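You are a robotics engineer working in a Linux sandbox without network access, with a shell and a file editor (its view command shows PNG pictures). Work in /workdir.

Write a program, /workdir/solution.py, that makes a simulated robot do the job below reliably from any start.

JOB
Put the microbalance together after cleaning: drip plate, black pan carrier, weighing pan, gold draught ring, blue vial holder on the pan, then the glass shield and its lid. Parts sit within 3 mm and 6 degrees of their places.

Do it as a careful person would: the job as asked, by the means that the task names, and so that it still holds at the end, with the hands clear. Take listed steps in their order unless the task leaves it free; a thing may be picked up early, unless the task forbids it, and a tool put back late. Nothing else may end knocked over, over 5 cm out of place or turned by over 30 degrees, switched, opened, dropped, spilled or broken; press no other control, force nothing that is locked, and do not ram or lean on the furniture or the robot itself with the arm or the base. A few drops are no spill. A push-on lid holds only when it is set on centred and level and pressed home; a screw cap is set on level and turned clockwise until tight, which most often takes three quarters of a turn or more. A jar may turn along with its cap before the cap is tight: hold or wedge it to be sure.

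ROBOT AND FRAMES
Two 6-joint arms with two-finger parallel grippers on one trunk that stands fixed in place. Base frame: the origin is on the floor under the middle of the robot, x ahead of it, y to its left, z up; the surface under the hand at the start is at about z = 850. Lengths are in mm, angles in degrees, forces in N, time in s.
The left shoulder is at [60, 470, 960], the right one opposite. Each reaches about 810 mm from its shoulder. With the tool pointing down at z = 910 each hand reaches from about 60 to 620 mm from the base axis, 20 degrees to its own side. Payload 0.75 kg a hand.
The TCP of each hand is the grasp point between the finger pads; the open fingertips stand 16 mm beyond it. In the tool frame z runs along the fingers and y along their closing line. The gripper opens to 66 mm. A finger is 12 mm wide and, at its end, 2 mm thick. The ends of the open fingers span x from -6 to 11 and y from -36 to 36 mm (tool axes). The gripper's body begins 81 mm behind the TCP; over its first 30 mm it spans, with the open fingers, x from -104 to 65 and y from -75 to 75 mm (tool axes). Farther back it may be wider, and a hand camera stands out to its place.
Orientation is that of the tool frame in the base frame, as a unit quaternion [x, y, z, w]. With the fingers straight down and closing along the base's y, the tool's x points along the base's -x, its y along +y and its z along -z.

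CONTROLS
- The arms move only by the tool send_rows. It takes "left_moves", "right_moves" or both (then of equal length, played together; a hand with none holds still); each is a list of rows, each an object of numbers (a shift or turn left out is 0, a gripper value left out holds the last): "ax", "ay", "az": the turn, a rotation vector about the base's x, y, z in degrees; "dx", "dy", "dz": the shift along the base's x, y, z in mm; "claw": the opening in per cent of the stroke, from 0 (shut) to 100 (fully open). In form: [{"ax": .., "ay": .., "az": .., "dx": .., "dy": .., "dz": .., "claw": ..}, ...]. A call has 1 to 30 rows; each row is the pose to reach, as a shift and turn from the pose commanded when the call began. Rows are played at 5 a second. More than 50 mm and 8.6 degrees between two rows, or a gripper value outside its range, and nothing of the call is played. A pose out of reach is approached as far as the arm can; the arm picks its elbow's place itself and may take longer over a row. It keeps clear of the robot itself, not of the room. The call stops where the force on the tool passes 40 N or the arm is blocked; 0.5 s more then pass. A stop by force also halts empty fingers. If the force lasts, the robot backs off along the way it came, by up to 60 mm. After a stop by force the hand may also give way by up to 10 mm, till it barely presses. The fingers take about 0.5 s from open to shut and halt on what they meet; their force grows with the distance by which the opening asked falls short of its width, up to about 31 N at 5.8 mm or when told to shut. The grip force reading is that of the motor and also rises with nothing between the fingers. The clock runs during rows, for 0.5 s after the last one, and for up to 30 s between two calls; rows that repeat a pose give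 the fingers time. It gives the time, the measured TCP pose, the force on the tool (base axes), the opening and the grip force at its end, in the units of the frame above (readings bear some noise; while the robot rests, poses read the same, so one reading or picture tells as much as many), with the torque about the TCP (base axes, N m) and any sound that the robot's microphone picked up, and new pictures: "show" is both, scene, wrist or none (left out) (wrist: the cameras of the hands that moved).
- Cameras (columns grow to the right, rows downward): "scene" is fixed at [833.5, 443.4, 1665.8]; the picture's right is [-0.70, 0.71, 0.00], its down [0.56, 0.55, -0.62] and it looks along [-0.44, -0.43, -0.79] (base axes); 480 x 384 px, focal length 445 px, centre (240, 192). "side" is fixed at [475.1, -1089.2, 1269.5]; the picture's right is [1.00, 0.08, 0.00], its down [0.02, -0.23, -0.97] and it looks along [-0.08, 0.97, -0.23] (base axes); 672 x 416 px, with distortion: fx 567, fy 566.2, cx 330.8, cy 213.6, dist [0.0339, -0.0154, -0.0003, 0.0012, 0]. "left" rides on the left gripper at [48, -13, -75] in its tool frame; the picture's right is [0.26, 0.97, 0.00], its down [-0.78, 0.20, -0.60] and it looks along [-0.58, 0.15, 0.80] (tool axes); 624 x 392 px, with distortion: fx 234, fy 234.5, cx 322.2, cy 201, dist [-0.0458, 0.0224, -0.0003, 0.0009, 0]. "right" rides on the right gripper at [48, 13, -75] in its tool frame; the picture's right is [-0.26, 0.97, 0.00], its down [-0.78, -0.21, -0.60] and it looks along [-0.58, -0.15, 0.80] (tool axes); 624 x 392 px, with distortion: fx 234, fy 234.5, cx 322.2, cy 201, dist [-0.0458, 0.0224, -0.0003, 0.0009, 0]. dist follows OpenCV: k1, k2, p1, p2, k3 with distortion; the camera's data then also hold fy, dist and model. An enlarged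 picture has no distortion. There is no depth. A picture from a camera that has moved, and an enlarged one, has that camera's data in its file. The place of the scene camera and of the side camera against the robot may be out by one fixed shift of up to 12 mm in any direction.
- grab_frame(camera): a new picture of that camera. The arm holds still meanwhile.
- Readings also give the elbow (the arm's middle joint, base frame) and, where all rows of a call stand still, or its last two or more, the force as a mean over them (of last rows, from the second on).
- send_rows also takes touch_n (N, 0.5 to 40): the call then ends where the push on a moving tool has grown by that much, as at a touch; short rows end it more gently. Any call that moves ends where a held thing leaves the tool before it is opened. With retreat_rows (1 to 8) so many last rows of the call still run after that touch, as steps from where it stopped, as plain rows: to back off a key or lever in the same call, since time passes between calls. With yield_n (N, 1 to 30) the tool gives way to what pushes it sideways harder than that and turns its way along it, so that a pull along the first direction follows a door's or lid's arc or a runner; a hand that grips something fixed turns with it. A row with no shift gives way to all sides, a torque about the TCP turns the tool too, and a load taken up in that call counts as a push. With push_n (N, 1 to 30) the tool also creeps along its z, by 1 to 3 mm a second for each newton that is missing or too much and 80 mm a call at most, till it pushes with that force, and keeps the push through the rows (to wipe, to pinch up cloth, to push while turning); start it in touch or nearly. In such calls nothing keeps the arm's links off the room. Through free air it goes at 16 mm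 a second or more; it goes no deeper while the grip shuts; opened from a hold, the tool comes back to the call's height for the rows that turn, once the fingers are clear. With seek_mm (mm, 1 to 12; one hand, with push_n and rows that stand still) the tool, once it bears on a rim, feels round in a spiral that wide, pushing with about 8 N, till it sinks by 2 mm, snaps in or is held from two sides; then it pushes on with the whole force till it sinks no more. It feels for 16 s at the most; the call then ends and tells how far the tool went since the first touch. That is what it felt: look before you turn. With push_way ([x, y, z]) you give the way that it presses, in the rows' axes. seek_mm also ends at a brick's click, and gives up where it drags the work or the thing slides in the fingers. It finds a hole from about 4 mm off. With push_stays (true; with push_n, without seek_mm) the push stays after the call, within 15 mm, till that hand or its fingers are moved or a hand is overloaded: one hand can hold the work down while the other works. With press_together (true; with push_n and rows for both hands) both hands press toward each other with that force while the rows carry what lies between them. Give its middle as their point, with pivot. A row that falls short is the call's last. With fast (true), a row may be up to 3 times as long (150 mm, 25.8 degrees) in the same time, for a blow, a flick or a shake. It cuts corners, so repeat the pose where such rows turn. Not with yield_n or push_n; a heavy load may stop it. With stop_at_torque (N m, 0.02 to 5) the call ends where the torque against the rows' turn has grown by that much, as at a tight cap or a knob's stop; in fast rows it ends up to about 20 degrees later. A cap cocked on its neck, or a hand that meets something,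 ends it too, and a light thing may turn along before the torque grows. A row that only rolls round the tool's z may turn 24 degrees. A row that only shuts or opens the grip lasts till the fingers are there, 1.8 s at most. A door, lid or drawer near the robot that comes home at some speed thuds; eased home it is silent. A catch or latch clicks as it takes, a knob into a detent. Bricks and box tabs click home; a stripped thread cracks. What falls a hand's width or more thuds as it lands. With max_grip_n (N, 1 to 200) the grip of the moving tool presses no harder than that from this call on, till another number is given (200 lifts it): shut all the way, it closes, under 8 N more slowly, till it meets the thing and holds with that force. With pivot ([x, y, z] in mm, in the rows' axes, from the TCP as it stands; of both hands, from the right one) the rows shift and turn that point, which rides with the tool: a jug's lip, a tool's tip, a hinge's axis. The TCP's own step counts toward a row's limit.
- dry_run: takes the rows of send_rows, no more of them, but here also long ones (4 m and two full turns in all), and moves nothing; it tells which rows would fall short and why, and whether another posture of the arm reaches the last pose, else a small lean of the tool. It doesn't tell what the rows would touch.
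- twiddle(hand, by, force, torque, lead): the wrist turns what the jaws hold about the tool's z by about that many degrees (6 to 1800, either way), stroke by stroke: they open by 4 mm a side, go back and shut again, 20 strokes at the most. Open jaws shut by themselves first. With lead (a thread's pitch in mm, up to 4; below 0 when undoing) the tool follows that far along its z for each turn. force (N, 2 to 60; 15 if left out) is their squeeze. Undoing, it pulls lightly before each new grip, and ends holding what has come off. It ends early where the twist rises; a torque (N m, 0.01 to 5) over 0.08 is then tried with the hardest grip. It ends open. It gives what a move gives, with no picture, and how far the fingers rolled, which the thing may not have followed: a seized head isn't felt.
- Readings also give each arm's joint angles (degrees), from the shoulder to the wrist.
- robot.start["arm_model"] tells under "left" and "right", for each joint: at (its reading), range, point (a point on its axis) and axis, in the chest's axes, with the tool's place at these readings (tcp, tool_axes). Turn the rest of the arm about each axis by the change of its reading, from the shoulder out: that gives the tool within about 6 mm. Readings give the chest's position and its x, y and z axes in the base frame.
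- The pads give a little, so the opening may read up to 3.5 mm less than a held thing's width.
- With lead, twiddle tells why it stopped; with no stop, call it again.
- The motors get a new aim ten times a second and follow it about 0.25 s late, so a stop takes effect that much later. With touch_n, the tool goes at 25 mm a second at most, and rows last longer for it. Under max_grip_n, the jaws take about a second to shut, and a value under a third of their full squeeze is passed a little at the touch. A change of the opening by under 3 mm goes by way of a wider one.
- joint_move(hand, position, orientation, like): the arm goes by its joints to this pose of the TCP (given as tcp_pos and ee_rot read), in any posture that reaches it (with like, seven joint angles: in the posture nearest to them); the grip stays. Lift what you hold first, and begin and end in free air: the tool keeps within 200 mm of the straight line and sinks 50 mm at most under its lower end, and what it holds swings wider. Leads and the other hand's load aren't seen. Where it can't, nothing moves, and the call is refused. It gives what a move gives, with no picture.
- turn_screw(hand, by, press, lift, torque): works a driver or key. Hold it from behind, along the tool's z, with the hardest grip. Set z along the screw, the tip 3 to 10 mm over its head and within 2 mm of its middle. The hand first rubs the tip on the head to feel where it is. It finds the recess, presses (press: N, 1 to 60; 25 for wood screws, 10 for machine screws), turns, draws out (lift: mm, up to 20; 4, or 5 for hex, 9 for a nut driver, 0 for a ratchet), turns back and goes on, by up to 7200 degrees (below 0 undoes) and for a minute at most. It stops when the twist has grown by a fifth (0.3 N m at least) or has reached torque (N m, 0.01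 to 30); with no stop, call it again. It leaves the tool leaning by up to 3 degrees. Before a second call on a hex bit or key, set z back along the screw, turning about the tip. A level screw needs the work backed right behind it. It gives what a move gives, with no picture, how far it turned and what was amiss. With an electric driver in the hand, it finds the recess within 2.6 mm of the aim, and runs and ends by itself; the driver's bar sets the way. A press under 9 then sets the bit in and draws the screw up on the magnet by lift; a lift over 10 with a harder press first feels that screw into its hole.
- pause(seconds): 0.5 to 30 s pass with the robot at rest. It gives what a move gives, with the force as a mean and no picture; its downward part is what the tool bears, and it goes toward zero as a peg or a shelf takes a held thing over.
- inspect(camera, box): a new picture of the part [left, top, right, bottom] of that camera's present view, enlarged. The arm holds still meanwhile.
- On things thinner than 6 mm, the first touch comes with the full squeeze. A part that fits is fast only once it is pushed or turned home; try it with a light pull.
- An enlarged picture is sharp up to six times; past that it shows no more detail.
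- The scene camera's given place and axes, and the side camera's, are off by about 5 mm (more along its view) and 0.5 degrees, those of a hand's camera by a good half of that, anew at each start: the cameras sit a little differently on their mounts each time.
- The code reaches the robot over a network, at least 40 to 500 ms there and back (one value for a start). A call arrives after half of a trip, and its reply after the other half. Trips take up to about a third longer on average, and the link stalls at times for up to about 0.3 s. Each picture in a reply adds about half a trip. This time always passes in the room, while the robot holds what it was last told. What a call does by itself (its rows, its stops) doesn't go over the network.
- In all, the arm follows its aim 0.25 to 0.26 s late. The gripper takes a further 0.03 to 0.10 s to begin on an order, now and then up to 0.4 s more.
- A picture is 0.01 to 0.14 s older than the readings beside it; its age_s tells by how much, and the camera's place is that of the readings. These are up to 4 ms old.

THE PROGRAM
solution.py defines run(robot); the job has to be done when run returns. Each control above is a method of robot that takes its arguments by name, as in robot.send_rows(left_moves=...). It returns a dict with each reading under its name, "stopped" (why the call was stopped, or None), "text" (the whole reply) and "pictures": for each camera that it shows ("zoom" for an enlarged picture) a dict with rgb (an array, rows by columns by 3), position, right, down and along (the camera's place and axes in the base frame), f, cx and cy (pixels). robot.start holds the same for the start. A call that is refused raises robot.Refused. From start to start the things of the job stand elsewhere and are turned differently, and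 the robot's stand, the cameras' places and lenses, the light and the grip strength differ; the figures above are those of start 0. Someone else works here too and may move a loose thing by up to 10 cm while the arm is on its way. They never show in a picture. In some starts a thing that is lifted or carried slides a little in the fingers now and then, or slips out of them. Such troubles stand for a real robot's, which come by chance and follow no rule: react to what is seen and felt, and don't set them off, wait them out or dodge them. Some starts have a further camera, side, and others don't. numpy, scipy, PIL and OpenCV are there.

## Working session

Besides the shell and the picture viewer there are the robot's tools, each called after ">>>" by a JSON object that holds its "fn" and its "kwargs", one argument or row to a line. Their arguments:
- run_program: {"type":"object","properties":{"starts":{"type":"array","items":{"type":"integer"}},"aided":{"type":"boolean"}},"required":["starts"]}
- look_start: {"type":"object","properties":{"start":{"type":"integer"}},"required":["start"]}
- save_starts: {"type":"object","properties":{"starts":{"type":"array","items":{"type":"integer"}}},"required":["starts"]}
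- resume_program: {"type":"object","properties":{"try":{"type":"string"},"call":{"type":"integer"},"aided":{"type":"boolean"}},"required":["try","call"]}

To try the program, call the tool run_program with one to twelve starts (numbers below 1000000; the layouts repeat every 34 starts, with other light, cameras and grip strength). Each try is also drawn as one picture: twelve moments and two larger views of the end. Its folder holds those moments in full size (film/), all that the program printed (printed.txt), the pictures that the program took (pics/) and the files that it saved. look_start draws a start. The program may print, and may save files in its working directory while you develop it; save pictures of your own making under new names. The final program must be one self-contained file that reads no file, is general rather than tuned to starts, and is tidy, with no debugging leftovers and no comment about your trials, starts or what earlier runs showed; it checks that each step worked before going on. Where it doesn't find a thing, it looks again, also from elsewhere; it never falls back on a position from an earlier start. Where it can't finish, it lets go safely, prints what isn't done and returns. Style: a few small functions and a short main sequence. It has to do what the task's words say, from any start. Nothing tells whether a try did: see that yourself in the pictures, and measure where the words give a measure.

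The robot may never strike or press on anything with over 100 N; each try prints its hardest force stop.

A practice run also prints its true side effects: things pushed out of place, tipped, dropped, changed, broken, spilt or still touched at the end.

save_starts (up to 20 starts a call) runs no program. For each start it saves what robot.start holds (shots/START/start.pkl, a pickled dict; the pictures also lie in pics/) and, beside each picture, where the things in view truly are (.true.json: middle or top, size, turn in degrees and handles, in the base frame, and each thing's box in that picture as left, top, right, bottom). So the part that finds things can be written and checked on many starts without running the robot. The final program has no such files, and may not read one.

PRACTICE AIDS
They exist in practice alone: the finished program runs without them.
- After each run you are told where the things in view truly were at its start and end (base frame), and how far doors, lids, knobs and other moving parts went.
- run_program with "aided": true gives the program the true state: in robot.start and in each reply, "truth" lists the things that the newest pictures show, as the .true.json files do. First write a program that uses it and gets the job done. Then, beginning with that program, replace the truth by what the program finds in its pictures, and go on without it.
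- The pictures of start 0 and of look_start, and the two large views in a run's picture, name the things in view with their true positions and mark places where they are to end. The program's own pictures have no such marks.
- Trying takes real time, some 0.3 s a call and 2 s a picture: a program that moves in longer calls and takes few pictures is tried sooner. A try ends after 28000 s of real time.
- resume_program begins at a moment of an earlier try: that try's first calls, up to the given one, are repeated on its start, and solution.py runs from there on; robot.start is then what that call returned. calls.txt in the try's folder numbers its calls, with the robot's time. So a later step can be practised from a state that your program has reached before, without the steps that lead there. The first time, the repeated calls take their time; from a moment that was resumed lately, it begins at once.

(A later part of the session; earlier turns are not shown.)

```bash
cd /workdir; cat src/1_shapes.py src/2_geometry.py src/3_vision.py
```

```text
"""Puts the microbalance together.

The parts are bodies of revolution whose edges are fitted to the cameras' pictures. The same fit tells where
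a hand truly is and how a part sits in it; between two looks the arm goes by its own readings.
Lengths are in mm and angles in degrees. A part's origin is the middle of its foot.
"""
import itertools
from collections import namedtuple

import cv2
import numpy as np
from numpy.linalg import inv, norm
from scipy.spatial import ConvexHull
from scipy.spatial.transform import Rotation


def box(xs, ys, zs):
    return np.array(list(itertools.product(xs, ys, zs)), float)


# ---------------------------------------------------------------- what things look like

BENCH_Z = 850.0

# outlines: sections (radius, height). hover, entry, seat: heights of the foot over the bench when it is clear of
# the parts below, when it comes into its fit and when it is home. wall, pad: radius and height at which it is
# gripped. width, jaw: its thickness there, and the opening that goes round it. slants: how it can lie when fallen.
Shape = namedtuple('Shape', 'outlines hover entry seat wall pad width jaw slants')
SHAPES = {
    'drip plate': Shape([[(9.5, 0), (42, 0), (42, 14), (40, 14), (40, 2.5), (27.8, 2.5), (27.8, 7), (26.5, 8.5),
                          (9.5, 8.5)]], 100, 63, 52, 41, 10, 2, 13, ()),
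    'pan carrier': Shape([[(0, 0), (9, 0), (9, 15), (19, 15), (19, 23), (18, 24), (0, 24)]],
                         100, 86, 68, 0, 20, 38, 52, (90, 56, 180)),
    'weighing pan': Shape([[(0, 0), (25, 0), (25, 14), (24, 15), (20, 15), (19, 13.5), (19, 8), (0, 8)]],
                          106, 92, 86.5, 0, 9, 50, 62, (90, 180)),
    'draught ring': Shape([[(28.5, 0), (31.5, 0), (31.5, 46), (29.5, 46), (28.5, 45)]],
                          113, 61, 54.5, 0, 26, 63, 66, (90,)),
    'vial holder': Shape([[(0, 0), (18, 0), (18, 4), (10, 4), (10, 40), (7.5, 40), (6.5, 39), (6.5, 6), (0, 6)]],
                         115, 101.5, 94.5, 0, 23, 20, 34, (102,)),
    'glass shield': Shape([[(44.8, 0), (48.2, 0), (48.2, 6), (44.8, 6)],
                           [(44.8, 94), (48.2, 94), (48.2, 100), (44.8, 100)]],
                          114, 60, 52, 46.5, 86, 3.4, 18, (90,)),
    'shield lid': Shape([[(0, 0), (40, 0), (40, 7), (50, 7), (50, 10), (49, 11), (9, 11), (9, 18), (12, 18),
                          (12, 32), (11, 33), (0, 33)]], 166, 152, 145, 0, 24, 24, 38, ()),
}
ALIKE_AT_BOTH_ENDS = ('draught ring', 'glass shield')

# The balance and the fume cell behind it, from the foot of the balance's pin; its display faces -x.
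BALANCE = [[(0, 51), (53, 51), (53, 59), (50.2, 59), (48.7, 57.5), (48.7, 52), (9, 52), (9, 61), (7, 63), (3, 63),
            (3, 85), (2, 86), (0, 86)]]
HOUSING = np.vstack([box([-116], [-64, 64], [5, 20]), box([-64, 60], [-64, 64], [5, 50.9])])
FIXTURES = [box([-400, 200], [-900, 900], [-50, 0]), box([115, 200], [-900, 900], [0, 700]),
            box([75, 125], [-232, -168], [245, 345])]
WORKTOP = np.array([[-285, -480], [115, 520]])
WITHIN_REACH = np.array([[330, -350], [730, 450]])  # in the base frame: where the balance is looked for

# The hand, in the tool frame. A finger is given as if the gripper were shut.
FINGER = np.vstack([box([-1.2, 8.5], [0, 2.4], [15.4]), box([-11, 14.5], [2.7, 14], [-12]),
                    box([-23, 30], [6, 26], [-45]), box([-27, 30], [6, 30], [-75])])
FINGER_EDGES = np.array([[[5, -0.1, 15.45], [-1, 0, 15.35]], [[-1.53, -0.06, 14.27], [-19.81, 4.98, -36.55]],
                         [[8.59, 2.45, 14.64], [14.12, 14.1, -12.44]], [[1.49, 2, -4.23], [-7.97, 4.57, -30.67]],
                         [[2.47, 1.92, -2.99], [5.66, 3.57, -19.48]]])
PALM = [box([-37, 37], [-55, 55], [-100, -78]), box([-30, 30], [-30, 30], [-215, -100]),
        box([-104, -30], [-24, 24], [-150, -85])]
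HAND_CAMERA = box([37, 66], [-26, 26], [-100, -68])
PAD = np.array([4.0, 0, 12])
STROKE = 66.0


# ---------------------------------------------------------------- geometry

UP = np.array([0, 0, 1.0])


def pose(place=(0, 0, 0), axes=np.eye(3)):
    T = np.eye(4)
    T[:3, :3], T[:3, 3] = axes, place
    return T


def apply(T, points):
    return np.asarray(points, float) @ T[:3, :3].T + T[:3, 3]


def unit(v):
    return v / (norm(v, axis=-1, keepdims=True) + 1e-12)


def euler(order, *angles):
    R = np.eye(3)
    for axis, angle in zip(order, np.radians(angles)):
        c, s = np.cos(angle), np.sin(angle)
        R = R @ ([[c, -s, 0], [s, c, 0], [0, 0, 1]] if axis == 'Z' else [[c, 0, s], [0, 1, 0], [-s, 0, c]])
    return R


def turn_between(A, B):
    """The rotation vector that takes the axes of pose A to those of pose B."""
    return Rotation.from_matrix(B[:3, :3] @ A[:3, :3].T).as_rotvec(degrees=True)


def twist(turn, shift, pivot):
    R = Rotation.from_rotvec(turn, degrees=True).as_matrix()
    return pose(pivot + shift - R @ pivot, R)


def raised(T, by):
    return pose((0, 0, by)) @ T


def bearing(v):
    return np.degrees(np.arctan2(v[1], v[0]))


def lean(T):
    return float(np.degrees(np.arccos(min(1, T[2, 2]))))


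def circle(radius, z, step):
    a = np.linspace(0, 2 * np.pi, max(12, int(2 * np.pi * radius / step)), endpoint=False)
    return np.c_[radius * np.cos(a), radius * np.sin(a), np.full_like(a, z)]


def faces(points):
    return np.unique(ConvexHull(points).equations.round(6), axis=0)


def skin(hulls, step=9):
    """Points spread over convex hulls."""
    points = np.vstack([np.linspace(a, b, 30) for hull in hulls for a, b in itertools.combinations(hull, 2)])
    depth = np.min([(points @ f[:, :3].T + f[:, 3]).max(1) for f in map(faces, hulls)], axis=0)
    points = points[depth > -0.5]
    return points[np.unique((points / step).round(), axis=0, return_index=True)[1]]


class Frame:
    """A pose, which may ride on another frame."""

    def __init__(self, local=np.eye(4), parent=None):
        self.local, self.parent = np.array(local), parent

    @property
    def T(self):
        return self.parent.T @ self.local if self.parent else self.local

    @property
    def place(self):
        return self.T[:3, 3].copy()

    def put(self, T):
        self.local = inv(self.parent.T) @ T if self.parent else np.array(T)

    def attach(self, parent):
        T, self.parent = self.T, parent
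        self.put(T)

    def rides_on(self, other):
        return self is other or bool(self.parent and self.parent.rides_on(other))


class Body(Frame):
    """A solid of revolved outlines and convex hulls, with straight edges on it."""

    def __init__(self, outlines=(), hulls=(), lines=(), parent=None):
        super().__init__(parent=parent)
        self.outlines = [np.array(outline, float) for outline in outlines]
        self.hulls = [faces(hull) for hull in hulls]
        self.lines = lines
        rims = [rim for outline in outlines for rim in outline]
        self.tops = [a for a in rims if not any(b != a and b[0] >= a[0] and b[1] >= a[1] for b in rims)]
        self.corners = np.vstack([*hulls, *(circle(r, z, 15) for o in self.outlines for r, z in o)])

    def edges(self, eye, step):
        """Points along the edges and contours as seen from the eye, and their tangents, in the body's frame."""
        points, tangents, lines = [], [], list(self.lines)
        far, toward = norm(eye[:2]), np.arctan2(eye[1], eye[0])
        for outline in self.outlines:
            out = unit(np.roll(outline, -1, 0) - outline)[:, ::-1] * [1, -1]
            outline = outline + 0.03 * unit(out + np.roll(out, 1, 0))
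            for (r, z), (r2, z2), normal in zip(outline, np.roll(outline, -1, 0), out):
                if r > 1:
                    points.append(circle(r, z, step))
                    tangents.append(np.cross([0, 0, 1], points[-1]) / r)
                if normal[0] > 0.99 and z2 - z > 2.5 and far > r:
                    for a in toward + np.arccos(r / far) * np.array([-1, 1]):
                        lines.append([[q * np.cos(a), q * np.sin(a), h] for q, h in ((r + 0.02, z), (r2 + 0.02, z2))])
        for a, b in np.array(lines):
            count = max(1, int(norm(b - a) / step))
            points.append(np.linspace(a, b, 2 * count + 1)[1::2])
            tangents.append(np.tile(unit(b - a), (count, 1)))
        return np.vstack(points), np.vstack(tangents)

    def hides(self, points, eye):
        """Which of the points this body hides from the eye."""
        points, eye = apply(inv(self.T), points), apply(inv(self.T), eye)
        middle = self.corners.mean(0)
        near = norm(np.cross(unit(eye - points), eye - middle), axis=1) < norm(self.corners - middle, axis=1).max() + 2
        p, d = points[near], eye - points[near]
        hit = np.zeros(len(p), bool)
        for f in self.hulls:
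            slope = d @ f[:, :3].T + 1e-9
            t = -(p @ f[:, :3].T + f[:, 3]) / slope
            hit |= np.where(slope < 0, t, 0).max(1).clip(0) < np.where(slope > 0, t, 1).min(1).clip(None, 1)
        dd, pd, pp = ((u[:, :2] * v[:, :2]).sum(1, keepdims=True) for u, v in ((d, d), (p, d), (p, p)))
        for outline in self.outlines:
            (r, z), (dr, dz) = outline.T, (np.roll(outline, -1, 0) - outline + [0, 1e-6]).T
            t, dt = (z - p[:, 2:]) / (d[:, 2:] + 1e-9), dz / (d[:, 2:] + 1e-9)
            a, b, c = dd * dt ** 2 - dr ** 2 + 1e-15, (dd * t + pd) * dt - r * dr, dd * t ** 2 + 2 * pd * t + pp - r ** 2
            root = np.sqrt((b * b - a * c).clip(0))
            for u in ((-b - root) / a, (-b + root) / a):
                hit |= ((root > 0) & (u >= 0) & (u <= 1) & (t + u * dt > 0) & (t + u * dt < 1)).any(1)
        near[near] = hit
        return near

    def distance(self, points):
        """How far the points keep from the body. All that lies between its foot and a revolved top counts as solid."""
        p = apply(inv(self.T), points)
        gaps = [np.max([norm(p[:, :2], axis=1) - r, p[:, 2] - z, -p[:, 2]], axis=0) for r, z in self.tops]
        return np.min(gaps + [(p @ f[:, :3].T + f[:, 3]).max(1) for f in self.hulls], axis=0)


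class Part(Body):
    def __init__(self, name):
        self.name, self.shape = name, SHAPES[name]
        super().__init__(self.shape.outlines)
        self.radius, self.height = np.vstack(self.outlines).max(0)
        self.home, self.failed = False, []

    @property
    def fallen(self):
        return lean(self.T) > 35

    @property
    def middle(self):
        return apply(self.T, (0, 0, self.height / 2))

    def lying(self, place, slant=0, heading=0):
        """Its pose when it rests on a place and leans that far toward the heading."""
        axes = euler('ZY', heading, slant)
        return pose(place - np.r_[axes[:2, 2] * self.height / 2, (self.corners @ axes[2]).min()], axes)

    def reversed(self):
        return self.T @ pose((0, 0, self.height), euler('Y', 180))


def gaps(points, obstacles):
    return np.min([obstacle.distance(points) for obstacle in obstacles], axis=0)


# ---------------------------------------------------------------- fitting bodies to pictures

Edges = namedtuple('Edges', 'view body points pixels normals pull')
Freedom = namedtuple('Freedom', 'frame moves pivot')
RANDOM = np.random.default_rng(0)


def picture_pose(picture):
    u, _, v = np.linalg.svd(np.c_[picture['right'], picture['down'], picture['along']])
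    return pose(picture['position'], u @ v)


class View:
    """A picture without distortion, its gradients and the frame of the camera that took it."""

    def __init__(self, picture, camera):
        self.camera, self.f, self.rgb = camera, picture['f'], picture['rgb']
        self.centre = np.array([picture['cx'], picture['cy']]) - 0.5
        self.size = np.array(self.rgb.shape[1::-1])
        if picture.get('dist') is not None:
            lens, ideal = (np.array([[self.f, 0, self.centre[0]], [0, fy, self.centre[1]], [0, 0, 1]])
                           for fy in (picture['fy'], self.f))
            maps = cv2.initUndistortRectifyMap(lens, np.array(picture['dist'], float), None, ideal,
                                               self.rgb.shape[1::-1], cv2.CV_32FC1)
            self.rgb = cv2.remap(self.rgb, *maps, cv2.INTER_CUBIC, borderMode=cv2.BORDER_REPLICATE)
        self.tone = cv2.GaussianBlur(np.sqrt(self.rgb.astype(np.float32) + 10) * 22, (0, 0), 0.8)
        self.gx, self.gy = cv2.Scharr(self.tone, -1, 1, 0) / 32, cv2.Scharr(self.tone, -1, 0, 1) / 32
        self.noise = max(0.3, float(np.percentile(np.sqrt((self.gx ** 2 + self.gy ** 2).mean(2)), 30)))

    def project(self, points):
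        p = apply(inv(self.camera.T), points)
        depth = p[..., 2].clip(1)
        return self.centre + self.f * p[..., :2] / depth[..., None], depth

    def edges(self, body, solids, spacing, framed=True):
        """The edges of a body that should show here. `pull` is the pixels across an edge per mm of shift."""
        T, axes, eye = body.T, self.camera.T[:3, :3], self.camera.place
        step = max(0.7, spacing * norm(apply(T, body.corners.mean(0)) - eye) / self.f)
        points, tangents = body.edges(apply(inv(T), eye), step)
        points, tangents = apply(T, points), tangents @ T[:3, :3].T
        pixels, depth = self.project(points)
        shown = (depth > 10) & (((pixels > 2) & (pixels < self.size - 3)).all(1) | (not framed))
        for solid in solids:
            if shown.any():
                shown[shown] = ~solid.hides(points[shown], eye)
        across = np.cross(points - eye, tangents)[shown] @ axes
        across /= norm(across[:, :2], axis=1, keepdims=True) + 1e-12
        pull = across @ axes.T * (self.f / depth[shown])[:, None]
        return Edges(self, body, points[shown], pixels[shown], across[:, :2], pull)

    def peaks(self, edges, reach):
        """Offsets and strengths of the picture's edges that run along the given ones, within `reach` pixels."""
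        steps = np.arange(-reach - 1, reach + 2)
        x, y = np.float32(edges.pixels.T[..., None] + edges.normals.T[..., None] * steps)
        gx, gy = (cv2.remap(g, x, y, cv2.INTER_LINEAR) for g in (self.gx, self.gy))
        nx, ny = np.float32(edges.normals.T[..., None, None])
        across, along = (np.sqrt((g ** 2).mean(2)) for g in (gx * nx + gy * ny, gx * ny - gy * nx))
        before, here, after = across[:, :-2], across[:, 1:-1], across[:, 2:]
        clear = (here - 1.5 * along[:, 1:-1] - self.noise).clip(0) * ((here > before) & (here >= after))
        offset = steps[1:-1] + (clear > 0) * 0.5 * (before - after) / np.minimum(before - 2 * here + after, -1e-6)
        best = np.argsort(-clear, axis=1)[:, :max(4, reach // 4)]
        return (np.take_along_axis(a, best, 1) for a in (np.float32(offset), clear / (clear + 3 * self.noise)))


def free(frame, shift=0.0, turn=0.0, pivot=None, axes=np.eye(3)):
    """Lets a fit move a frame; shift and turn are the likely errors of its present pose, along the given axes."""
    spread = np.r_[np.ones(3) * turn, np.ones(3) * shift]
    return Freedom(frame, (np.kron(np.eye(2), axes) * spread)[:, spread > 0], frame.place if pivot is None else pivot)


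def slopes(edges, freedoms):
    """Pixels across each edge for a unit step of each freedom."""
    return np.hstack([(edges.body.rides_on(frame) - edges.view.camera.rides_on(frame))
                      * np.c_[np.radians(np.cross(edges.points - pivot, edges.pull)), edges.pull] @ moves
                      for frame, moves, pivot in freedoms])


def best_step(J, offsets, strengths, reach, count, done, gain=0.15):
    """Anneals `count` random guesses; gives the step that lays most edges on peaks, and each edge's support."""
    size, rows, grid = J.shape[1], np.arange(len(J)), np.arange(-reach, reach + 0.1, 0.5, dtype=np.float32)

    def scatter(n, pixels):
        spread = inv(np.eye(size) + J.T @ J / len(J) * min(size, 6) / pixels ** 2)
        return RANDOM.standard_normal((n, size)) @ np.linalg.cholesky(spread).T

    x = np.vstack([np.zeros(size), scatter(count - 1, reach / 1.5)])
    for width in np.geomspace(max(reach / 6, 1), 0.8, 4 if count > 1 else 2).tolist():
        near = strengths[:, None] * np.exp(-0.5 * ((grid[:, None] - offsets[:, None]) / width) ** 2)
        weights, aims = near.max(2), np.take_along_axis(offsets, near.argmax(2), 1)
        weights[:, [0, -1]] = 0
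        for _ in range(4):
            moved = np.float32(x) @ J.T
            at = np.rint((moved + reach) * 2).astype(int).clip(0, 4 * reach)
            w = weights[rows, at]
            score = gain * w.sum(1) - 0.5 * ((x + done) ** 2).sum(1)
            stiff = np.eye(size) + gain / width ** 2 * ((w[:, None] * J.T) @ J)
            force = gain / width ** 2 * (w * (aims[rows, at] - moved)) @ J - (x + done)
            x = x + np.linalg.solve(stiff, force[..., None])[..., 0]
        order = np.argsort(-score)
        step, support, keep = x[order[0]], w[order[0]], x[order[:max(1, count // 6)]]
        x = np.vstack([keep, np.repeat(keep, 2, 0) + scatter(2 * len(keep), 3 * width)]) if count > 1 else keep
    return step, support, inv(stiff[order[0]])


def fit(views, bodies, solids, freedoms, reach, spacing=5):
    """Moves the free frames till the bodies' edges lie on those of the pictures, up to `reach` pixels away."""
    done = np.zeros(sum(f.moves.shape[1] for f in freedoms))
    stages = [(r, min(400, 8 * r)) for r in (reach, reach // 3, reach // 8) if r > 5] + [(4, 1), (3, 1)]
    for reach, count in stages:
        seen = [view.edges(body, solids, spacing * (1 + (reach > 30))) for view in views for body in bodies]
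        seen = [edges for edges in seen if len(edges.points)]
        if not seen:
            return
        J = np.float32(np.vstack([slopes(edges, freedoms) for edges in seen]))
        offsets, strengths = map(np.vstack, zip(*(edges.view.peaks(edges, reach) for edges in seen)))
        step, _, cov = best_step(J, offsets, strengths, reach, count, done)
        done += step
        for frame, moves, pivot in freedoms:
            motion, step = moves @ step[:moves.shape[1]], step[moves.shape[1]:]
            frame.put(twist(motion[:3], motion[3:], pivot) @ frame.T)
    return cov


def match(views, bodies, solids, strict=False):
    """The share of the bodies' unhidden edges that the pictures bear out.

    If strict, an edge behind something else counts as half a miss, and the worst direction of edges decides.
    """
    def weights(edges):
        return (edges.normals @ circle(1, 0, 1)[:6, :2].T) ** 4 if strict else np.ones((len(edges.points), 1))

    support, count = 0, 5
    for view, body in itertools.product(views, bodies):
        edges = view.edges(body, solids, 4)
        count += (weights(edges).sum(0) + weights(view.edges(body, [body], 4) if strict else edges).sum(0)) / 2
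        if len(edges.points):
            offsets, strengths = view.peaks(edges, 3)
            support += (strengths * np.exp(-0.5 * offsets ** 2)).max(1) @ weights(edges)
    return float(np.min(support / count))


class Camera(Frame):
    def __init__(self, robot, name, parent=None):
        super().__init__(parent=parent)
        self.robot, self.name = robot, name
        self.put(picture_pose(robot.start['pictures'][name]))
        self.first = View(robot.start['pictures'][name], self)

    def look(self, points=None, margin=8):
        """A new picture, enlarged on the given points with a margin in pixels."""
        size = self.first.size
        pixels = np.array([(0, 0), size]) if points is None else self.first.project(points)[0].clip(0, size)
        low, high = pixels.min(0), pixels.max(0)
        span = size * np.clip(((high - low + 2 * margin) / size).max(), 1 / 6, 1)
        corner = np.clip((low + high - span) / 2, 0, size - span)
        reply = self.robot.inspect(camera=self.name, box=[int(v) for v in (*corner, *(corner + span))])
        return View(reply['pictures']['zoom'], self)
```

```bash
cd /workdir; cat src/4_arm.py src/5_search.py src/6_bench.py
```

```text
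# ---------------------------------------------------------------- the arms

REACH, WRIST_BEND = 590, 121  # from shoulder to wrist, short of the full stretch; how far the wrist may pitch
SLACK = np.array([0.03, 0.15, 0.08, 0.1, 0.1, 0.3])  # smaller moves of the joints are not worth making
FINGER_SKIN, PALM_SKIN = skin([FINGER], 8), skin(PALM + [HAND_CAMERA], 14)


class Trouble(Exception):
    """A step did not work out."""


class Arm:
    """One arm. Its joints are: turn, shoulder, elbow (both from upright), forearm roll, wrist pitch, tool roll."""

    def __init__(self, robot, side):
        self.robot, self.side = robot, side
        model = robot.start['arm_model'][side]
        chain = np.array([model['point'][1], model['point'][3], model['point'][5], model['tcp']])
        self.shoulder = chain[0] + robot.start['chest position']
        self.upper, self.fore, self.hand = norm(np.diff(chain, axis=0), axis=1)
        self.read = Frame()
        self.tool = Frame(parent=self.read)
        self.fingers = [Body(hulls=[FINGER * [1, s, 1]], lines=FINGER_EDGES * [1, s, 1], parent=self.tool)
                        for s in (1, -1)]
        limbs = [[box([-35, 35], [-35, 35], [0, length])] for length in (self.upper, self.fore)]
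        self.links = [Body(hulls=hulls, parent=self.tool) for hulls in (*limbs, PALM)]
        self.solids = self.fingers + self.links
        self.aim, self.trim, self.sighted = None, np.zeros(6), False
        self.load, self.taken_at = None, None
        self.note(robot.start)
        self.camera = Camera(robot, side, self.tool)

    def note(self, reply):
        axes = Rotation.from_quat(reply[self.side + '_ee_rot']).as_matrix()
        self.read.local = pose(reply[self.side + '_tcp_pos'], axes)
        self.opening, self.angles = reply[self.side + '_gripper_width'], reply[self.side + '_joint angles']
        self.q = self.joints(self.tool.T)
        for finger, s in zip(self.fingers, (1, -1)):
            finger.local = pose((0, s * self.opening / 2, 0))
        self.pose_links(self.q)

    def pose_links(self, q):
        for link, T in zip(self.links, (*self.chain(q)[:2], self.true_pose(q))):
            link.put(T)

    def chain(self, q):
        """The poses of the upper arm, the forearm and the tool as it would be read."""
        upper = pose(self.shoulder, euler('ZY', q[0], q[1]))
        fore = upper @ pose((0, 0, self.upper), euler('Y', q[2]))
        return upper, fore, fore @ pose((0, 0, self.fore), euler('ZYZ', *q[3:])) @ pose((0, 0, self.hand))

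    def true_pose(self, q):
        return self.chain(q)[2] @ self.tool.local

    def wrist(self, T):
        return apply(T @ inv(self.tool.local), (0, 0, -self.hand)) - self.shoulder

    def joints(self, T):
        """The joint angles that truly bring the tool to T, or as near as the arm reaches."""
        x, y, z = self.wrist(T)
        a, b = self.upper, self.fore
        bend = np.arccos(np.clip((x * x + y * y + z * z - a * a - b * b) / (2 * a * b), -1, 1))
        rise = np.arctan2(np.hypot(x, y), z) - np.arctan2(b * np.sin(bend), a + b * np.cos(bend))
        q = np.degrees([np.arctan2(y, x), rise, bend])
        R = euler('ZY', q[0], q[1] + q[2]).T @ (T @ inv(self.tool.local))[:3, :3]
        roll, pitch, spin = np.degrees([np.arctan2(R[1, 2], R[0, 2]), np.arccos(R[2, 2]), np.arctan2(R[2, 1], -R[2, 0])])
        return np.r_[q, roll, min(pitch, WRIST_BEND), spin]

    def within_reach(self, T, limit=REACH):
        """T, drawn in level toward the shoulder if the arm would be overstretched."""
        wrist = self.wrist(T)
        excess = norm(wrist[:2]) - np.sqrt(max(0, limit ** 2 - wrist[2] ** 2))
        return pose((*(-max(0, excess) * unit(wrist[:2])), 0)) @ T

    def skin(self, opening, load=None):
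        """Points on the hand, and on the part that it holds, in the tool frame."""
        finger = FINGER_SKIN + [0, opening / 2, 0]
        held = [apply(load.local, circle(load.radius, z, 8)) for z in (0, load.height)] if load else []
        return np.vstack([finger, finger * [1, -1, 1], PALM_SKIN, *held])

    def line(self, start, end):
        """Joint angles along the straight way between two poses."""
        turn, shift = turn_between(start, end), (end - start)[:3, 3]
        parts = np.linspace(0, 1, int(norm(shift) / 25) + 2)[1:]
        return [self.joints(self.within_reach(twist(turn * t, shift * t, start[:3, 3]) @ start, 600)) for t in parts]

    def engage(self):
        """Gives the arm a known command, from which its rows count. It has none at first and after a stop."""
        self.aim = self.led(self.q, 0)
        T = self.chain(self.aim)[2]
        self.note(self.robot.joint_move(hand=self.side, position=T[:3, 3].tolist(), like=list(self.angles),
                                        orientation=Rotation.from_matrix(T[:3, :3]).as_quat().tolist()))

    def send(self, rows):
        reply = self.robot.send_rows(**{self.side + '_moves': rows})
        self.note(reply)
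        if reply['stopped'] or 'out of reach' in reply['text']:
            self.aim, self.trim = None, np.zeros(6)
            raise Trouble(reply['stopped'] or 'the %s hand falls short of its goal' % self.side)

    def led(self, q, sense):
        """The command that moves the joints to q in the given sense, against their sag and friction."""
        weight = (self.upper * np.sin(np.radians(q[1])) + self.fore * np.sin(np.radians(q[1] + q[2]))) / 600
        sag = np.array([0, -1.95 * weight, -0.35, 0, -0.15, 0])
        return q + self.trim + sag + sense * np.array([0.12, 0.25 + 1.25 * weight, 0.38, 0.1, 0.15, 0.1])

    def ramp(self, a, b, step):
        """Tool poses from one set of joint angles to another, at most `step` mm and 7 degrees apart."""
        poses = [self.chain(q)[2] for q in np.linspace(a, b, 5)]
        count = max(max(norm((B - A)[:3, 3]) / step, norm(turn_between(A, B)) / 7) for A, B in zip(poses, poses[1:]))
        return [self.chain(q)[2] for q in np.linspace(a, b, int(4 * count) + 2)[1:]]

    def drive(self, path, step=35):
        """Takes the joints through the path. Before a joint turns back, its play is taken up."""
        if self.aim is None:
            self.engage()
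        poses, q = [self.chain(self.aim)[2]], self.q
        for target in path:
            sense = np.sign(target - q) * (abs(target - q) > SLACK)
            if abs(self.led(q, sense) - self.aim).max() > 0.45:
                poses += self.ramp(self.aim, self.led(q, sense), 20)
                self.aim = self.led(q, sense)
            poses += self.ramp(self.aim, self.led(target, sense), step)
            self.aim, q = self.led(target, sense), target
        poses += poses[-1:] * 3
        for i in range(0, len(poses) - 1, 30):
            steps = [np.r_[(T - poses[i])[:3, 3], turn_between(poses[i], T)].tolist() for T in poses[i + 1:i + 31]]
            self.send([dict(zip(('dx', 'dy', 'dz', 'ax', 'ay', 'az'), s)) for s in steps])
        trace('      joints', sense.astype(int), (q - self.q).round(2).tolist())  #DBG
        self.trim = (self.trim + 0.6 * (q - self.q).clip(-0.5, 0.5)).clip(-0.7, 0.7)

    def miss(self, goal, point):
        return apply(goal, point) - apply(self.tool.T, point)

    def shift(self, goal, point, give=0.9, step=10):
        """One straight move that brings a point of the tool to where the goal pose has it.

        The shoulder is the coarsest joint. It is kept still where a lean of up to `give` makes up for that.
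        """
        trace('  shift', self.miss(goal, point), round(norm(turn_between(self.tool.T, goal)), 1))  #DBG
        axis, pivot = euler('Z', self.q[0])[:, 1], apply(goal, point)
        q = min((self.joints(twist(axis * a, 0, pivot) @ goal) for a in np.linspace(-give, give, 41)),
                key=lambda q: abs(q[1] - self.q[1]))
        self.drive([q] if abs(q[1] - self.q[1]) < SLACK[1] else self.line(self.tool.T, goal), step)
        trace('    left', self.miss(goal, point))  #DBG

    def home_in(self, goal, point, across):
        """Corrects the tool's pose till the point is that near to its goal sideways, or as near as it comes."""
        for leeway in [1] * 5 + [1.25, 1.5, 1.75, 2, 2.5, 3, 3]:
            miss, turn = self.miss(goal, point), norm(turn_between(self.tool.T, goal))
            if max(norm(miss[:2]) / across, abs(miss[2]) / 2.5, turn / 2) < leeway:
                return
            self.shift(goal, point)
        raise Trouble('the %s hand does not come to its goal' % self.side)

    def lower(self, goal, point, stride, up=UP):
        """Goes straight down to the goal in strides, each correcting the last, and ends early where it is held up."""
        stalls = 0
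        while self.miss(goal, point) @ up < -0.9 and stalls < 2:
            height = -self.miss(goal, point) @ up
            drop = min(height, stride, 2 + height / 2)
            self.shift(pose(up * (height - drop)) @ goal, point, give=2, step=4)
            stalls = stalls + 1 if height + self.miss(goal, point) @ up < 0.35 * drop else 0

    def jaws(self, opening):
        self.send([{'claw': float(np.clip(100 * opening / STROKE, 0, 100))}] * 3)
# ---------------------------------------------------------------- searching

CELL, TILE = 2, 100  # a search map's cells in mm, and the cells along a tile that shares one template


def doubled(x, y):
    """A direction without its sign, as the cosine and sine of twice its angle."""
    return np.stack([x * x - y * y, 2 * x * y], -1)


def votes(view, body, stances, corner, tiles, blur):
    """For each stance of the body, a map of how well the picture's edges agree with it when shifted to each cell."""
    field = doubled(view.gx, view.gy).mean(2)
    field = cv2.GaussianBlur(field / (norm(field, axis=2, keepdims=True) + (4 * view.noise) ** 2), (0, 0), blur)
    lens = np.array([[view.f, 0, view.centre[0]], [0, view.f, view.centre[1]], [0, 0, 1]]) @ inv(view.camera.T)[:3]
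    maps, was, side = np.zeros((len(stances), tiles[1] * TILE, tiles[0] * TILE), np.float32), body.T, CELL * TILE
    for (total, stance), i, j in itertools.product(zip(maps, stances), *map(range, tiles)):
        origin, half = np.r_[corner + side * np.array([i, j]), 0], np.array([side, side, 0]) / 2
        pixels = view.project(stance[:3, 3] + origin + box([0, side], [0, side], [0, 50]))[0]
        if (pixels.max(0) < 0).any() or (pixels.min(0) > view.size).any():
            continue
        body.put(pose(origin + half) @ stance)
        edges = view.edges(body, [body], 3 + 2 * blur, framed=False)
        tile = total[j * TILE:(j + 1) * TILE, i * TILE:(i + 1) * TILE]
        for point, normal in zip(edges.points - half, np.float32(doubled(*edges.normals.T))):
            warp = lens @ np.array([[CELL, 0, point[0]], [0, CELL, point[1]], [0, 0, point[2]], [0, 0, 1]])
            seen = cv2.warpPerspective(field, warp, (TILE, TILE), flags=cv2.WARP_INVERSE_MAP | cv2.INTER_LINEAR)
            tile += seen @ normal
        tile /= len(edges.points) + 10
    body.put(was)
    return maps


def spread(maps, cells):
    return np.array([cv2.dilate(m, np.ones((cells, cells))) for m in maps])


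def likely_poses(views, body, stances, area, blur=0.5, allowed=None, count=3):
    """The stances, shifted within an area, that the pictures speak most for: all cameras together, then each."""
    low, high = area
    tiles, maps = np.ceil((high - low) / (CELL * TILE) - 1e-6).astype(int), {}
    corner = (low + high - tiles * CELL * TILE) / 2
    for view in views:
        maps[view.camera] = np.maximum(maps.get(view.camera, 0), votes(view, body, stances, corner, tiles, blur))
    maps, poses = list(maps.values()), []
    for total in [sum(m + 3 * spread(m, 5) for m in maps)] * (len(maps) > 1) + maps:
        which, y, x = np.nonzero((total == spread(total, 9)) & (total > 0))
        shifts = np.c_[corner + CELL * np.c_[x, y], 0 * x]
        inside = ((shifts[:, :2] >= low) & (shifts[:, :2] <= high)).all(1) & (allowed(shifts) if allowed else True)
        for i in np.flatnonzero(inside)[np.argsort(-total[which, y, x][inside])[:count]]:
            T = pose(shifts[i]) @ stances[which[i]]
            poses += [T] * all(norm((T - other)[:3] @ [0, 0, 60, 1]) > 6 for other in poses)
    return poses


def best_of(frames, guesses, refine, least, enough=0.55):
    """Refines one guess after another from the same beginning, and leaves the frames as the best one had them.

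    Tells whether any scored the least that is asked; if none did, the frames are as before.
    """
    def restore(state):
        for frame, local in zip(frames, state):
            frame.local = local

    beginning = [frame.local for frame in frames]
    best = (least, beginning)
    for guess in guesses:
        restore(beginning)
        score = refine(guess)
        trace('    guess', *brief(guess), round(score, 2))  #DBG
        if score > best[0]:
            best = (score, [frame.local for frame in frames])
        if score > enough:
            break
    restore(best[1])
    return best[1] is not beginning


# ---------------------------------------------------------------- seeing the bench

SURE = 0.33  # the share of its edges by which a body counts as seen
WILD, ROUGH, FINE = 12, 6, 1.5  # how far a hand's true pose is in doubt: at first, after a long and after a short move


class Bench:
    """All that is known about the room: the arms, the cameras, the balance and the parts."""

    def __init__(self, robot):
        self.arms = [Arm(robot, side) for side in ('left', 'right')]
        self.cameras = [Camera(robot, name) for name in ('scene', 'side') if name in robot.start['pictures']]
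        self.balance = Body(BALANCE, [HOUSING])
        self.room = Body(hulls=FIXTURES, parent=self.balance)
        self.parts = [Part(name) for name in SHAPES]
        self.found = []
        for arm in self.arms:
            fit([arm.camera.first], arm.fingers, [], [free(arm.camera, 3, 0.2)], reach=25, spacing=3)

    def resting(self, but=None):
        return [body for body in self.found if body is not but and not body.parent]

    def solids(self, also=None):
        return list({*self.found, *filter(None, [also]), *(solid for arm in self.arms for solid in arm.solids)})

    def seat(self, part):
        return self.balance.place + [0, 0, part.shape.seat]

    def overview(self):
        """Enlarged pictures of one stretch of the worktop after another from each fixed camera."""
        (x0, y0), (x1, y1) = WORKTOP
        cuts = np.linspace(y0, y1, 5)
        return [camera.look(apply(self.balance.T, box([x0, x1], [a, b], [0, 80])), 10)
                for camera in self.cameras for a, b in zip(cuts, cuts[1:])]

    def credit(self, views, body, strict=False):
        """How well the pictures bear a body out, where something unknown may hide it from one camera."""
        groups = [views] + [[v for v in views if v.camera is camera] for camera in {v.camera for v in views}]
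        together, *each = (match(group, [body], self.solids(body), strict) for group in groups)
        return 0.4 * together + 0.6 * max(each)

    def find_balance(self, views):
        def refine(T):
            self.balance.put(T)
            for view in views:
                fit([view], [self.balance], solids, [free(view.camera, 8, 0.5)], 18, spacing=3)
            return match(views, [self.balance], solids)

        solids = self.solids(self.balance)
        guesses = likely_poses(views, self.balance, [pose((0, 0, BENCH_Z))], WITHIN_REACH)
        if not best_of([self.balance, *self.cameras], guesses, refine, SURE, 0.45):
            raise Trouble('the balance is not to be seen')
        self.found.append(self.balance)

    def guesses(self, views, part):
        """Poses for a part, and how odd each is: first on its foot, then lying anyhow, then on top of the balance."""
        def vacant(shifts):
            return gaps(origin + shifts + 6 * UP, self.resting(but=part)) > 0.8 * part.radius - 10

        def stances(*heights):
            turn = 180 if part.name in ALIKE_AT_BOTH_ENDS else 360
            return [part.lying(origin + height * UP, slant, heading) for height in set(heights)
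                    for slant in (0, *part.shape.slants) for heading in range(0, turn, 20 if slant % 180 else turn)]

        origin, top = self.balance.place, np.outer([-100, 100], [1, 1])
        yield from ((T, 0) for T in likely_poses(views, part, [pose(origin)], WORKTOP, allowed=vacant))
        yield from ((T, 0.04) for T in likely_poses(views, part, stances(0), WORKTOP, 1.5, vacant, count=6))
        yield from ((T, 0.1) for T in likely_poses(views, part, stances(52, part.shape.seat), top, 1.5, count=4))

    def trust(self, views, part):
        """The credit of a part's pose, less if it cuts into other things or a hand has been there in vain."""
        points = apply(part.T, part.corners)
        sunk = (gaps(points, self.resting(but=part)) < -4).mean() * (points[:, 2].min() < BENCH_Z + 20)
        visits = sum(norm((move.start @ inv(move.grip))[:3, 3] - part.place) < 6 for move in part.failed)
        return self.credit(views, part, strict=True) - 2 * float(sunk) - 0.07 * min(2, visits)

    def find_part(self, views, part):
        """Searches for a part. One that is alike at both ends is taken to have fallen away from where it was."""
        def refine(guess):
            T, odd = guess
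            part.put(T)
            for shift, turn, reach in ((5, 8, 30), (2, 3, 8)) if odd else (((3, 3, 0), 0, 8),):
                fit(views, [part], self.solids(part), [free(part, shift, turn, part.middle)], reach, spacing=4)
            return self.trust(views, part) - odd

        was = part.place
        if best_of([part], self.guesses(views, part), refine, SURE, 0.5):
            self.found.append(part)
            if part.name in ALIKE_AT_BOTH_ENDS and part.fallen and (part.middle - was)[:2] @ part.T[:2, 2] < 0:
                part.put(part.reversed())

    def calibrate(self, views):
        """Fits the fixed cameras and all that has been found to each other."""
        bodies = self.resting()
        freedoms = [free(camera, 4, 0.4) for camera in self.cameras] + [free(b, (2, 2, 0)) for b in bodies[1:]]
        fit(views, bodies, self.solids(), freedoms, 10)

    def update(self, views):
        """Checks that the parts in sight are where they were, and searches for the others, the plainest first."""
        on_top = [part for part in self.parts if part.home][-1:]
        loose = sorted((part for part in self.parts if not part.home), key=lambda part: -part.radius - part.height)
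        for part in on_top + loose:
            if part in self.found and (self.credit if part.home else self.trust)(views, part) < SURE + 0.05:
                part.home = False
                self.found.remove(part)
        for part in loose + on_top:
            if part not in self.found:
                trace('  search', part.name)  #DBG
                self.find_part(views, part)
                self.calibrate(views)
                trace('found', part.name, part in self.found, *brief(part.T), 'TRUE', [_S['truth'].get(part.name, {}).get(k) for k in ('centre', 'tilt')]) if part.failed or lean(part.T) > 0.1 or part not in self.found else 0  #DBG
        shown('update', self, views, self.found)  #DBG

    def sight_hand(self, arm):
        """Finds the hand's true pose roughly, from a wide picture of all that its camera sees. Gives the picture."""
        view, bodies, solids = arm.camera.look(), self.resting(), self.solids()

        def refine(reach):
            fit([view], bodies, solids, [free(arm.tool, WILD, 2.5)], reach)
            return match([view], bodies, solids)

        arm.sighted |= best_of([arm.tool], (48, 24, 72), refine, SURE, 0.45)
        shown('sight_hand', self, [view], bodies, arm)  #DBG
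        return view

    def sight_part(self, arm, part, doubt):
        """Finds the hand's true pose, which is in doubt by so many mm, from how its camera sees a resting part."""
        view, bodies, solids = arm.camera.look(apply(part.T, part.corners), 22 * doubt), self.resting(), self.solids()
        before('sight_part', self, [view], arm, part, doubt)  #DBG

        def refine(shift):
            arm.tool.put(pose(arm.camera.T[:3, :3] @ shift) @ arm.tool.T)
            if doubt > FINE:
                fit([view], bodies, solids, [free(arm.tool, doubt, 2.5)], 48)
            fit([view], bodies, solids, [free(arm.tool, FINE, 0.7), free(part, (1, 1, 0))], 12)
            return match([view], [part], solids)

        shifts = sorted(2 * doubt * box(range(-2, 3), range(-2, 3), [0]), key=norm)[:21]
        seen = best_of([arm.tool, part], shifts, refine, SURE, 0.5)
        shown('sight_part', self, [view], [part], arm)  #DBG
        if not seen:
            raise Trouble('the %s is not where it was' % part.name)

    def close_ups(self, arm, points, doubt):
        """Pictures of the points from the hand's camera and the fixed ones, and freedoms for the fixed ones' aim."""
        views = [arm.camera.look(points, 8 * doubt)] + [camera.look(points, 2.5 * doubt) for camera in self.cameras]
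        return views, [free(camera, turn=0.02) for camera in self.cameras]

    def sight_load(self, arm, place, doubt):
        """Finds how the held part lies in the hand, and the hand's true pose over the place where it is to go."""
        part, solids = arm.load, self.solids()
        views, aims = self.close_ups(arm, np.vstack([apply(part.T, part.corners), place + circle(55, 0, 20)]), doubt)
        before('sight_load', self, views, arm, place, doubt)  #DBG

        def in_hand(scale):
            axes = euler('Z', bearing(arm.tool.T[:3, 1]) - 90)
            turn = np.array([4 if part.shape.wall else 1, 5, 0])
            return free(part, scale * np.array([2.5, 0.5, 2.5]), scale * turn, apply(arm.tool.T, PAD), axes)

        def refine(slip):
            if slip:
                part.local = twist([0, slip[0], 0], 0, PAD) @ part.local @ pose((0, 0, -slip[1]))
                fit(views[:1], [part], solids, [in_hand(1)], 45)
            if doubt > FINE:
                fit(views, self.found, solids, [free(arm.tool, WILD, 2.5)], 72)
            fit(views, self.found, solids, [free(arm.tool, FINE, 0.7), in_hand(0.5), *aims], 12)
            worse, better = sorted([match(views[:1], [part], solids), self.credit(views[1:], part)])
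            return 0.7 * worse + 0.3 * better + (0.02 if slip else 0.04)

        slips = [None] * (doubt == FINE) + list(itertools.product((0, 12, -12, 25, -25), (0, 7, 14)))
        seen = best_of([arm.tool, part, *self.cameras], slips, refine, SURE, 0.57)
        shown('sight_load', self, views, [part, self.balance], arm)  #DBG
        if not seen:
            raise Trouble('the %s cannot be made out in the hand' % part.name)

    def check_home(self, arm, part):
        """Measures how a part that was let go on the balance sits there."""
        views, aims = self.close_ups(arm, np.vstack([apply(part.T, part.corners), part.place + circle(55, 0, 20)]), 3)

        def refine(spread):
            freedoms = [free(arm.tool, FINE, 0.7), free(part, spread, (spread, spread, 0)), *aims]
            fit(views, self.found, self.solids(), freedoms, 9 * spread)
            return match(views, [part], self.solids())

        seen = best_of([arm.tool, part, *self.cameras], (2, 5, 5), refine, SURE, 0.5)
        part.home = seen and norm(part.place - self.seat(part)) < 2.5 and lean(part.T) < 4
        shown('released', self, views, [p for p in self.parts if p.home or p is part], arm)  #DBG
        trace('result', part.name, part.home, part.place - self.seat(part), round(lean(part.T), 1))  #DBG
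        if not part.home:
            raise Trouble('the %s does not sit right' % part.name)
```

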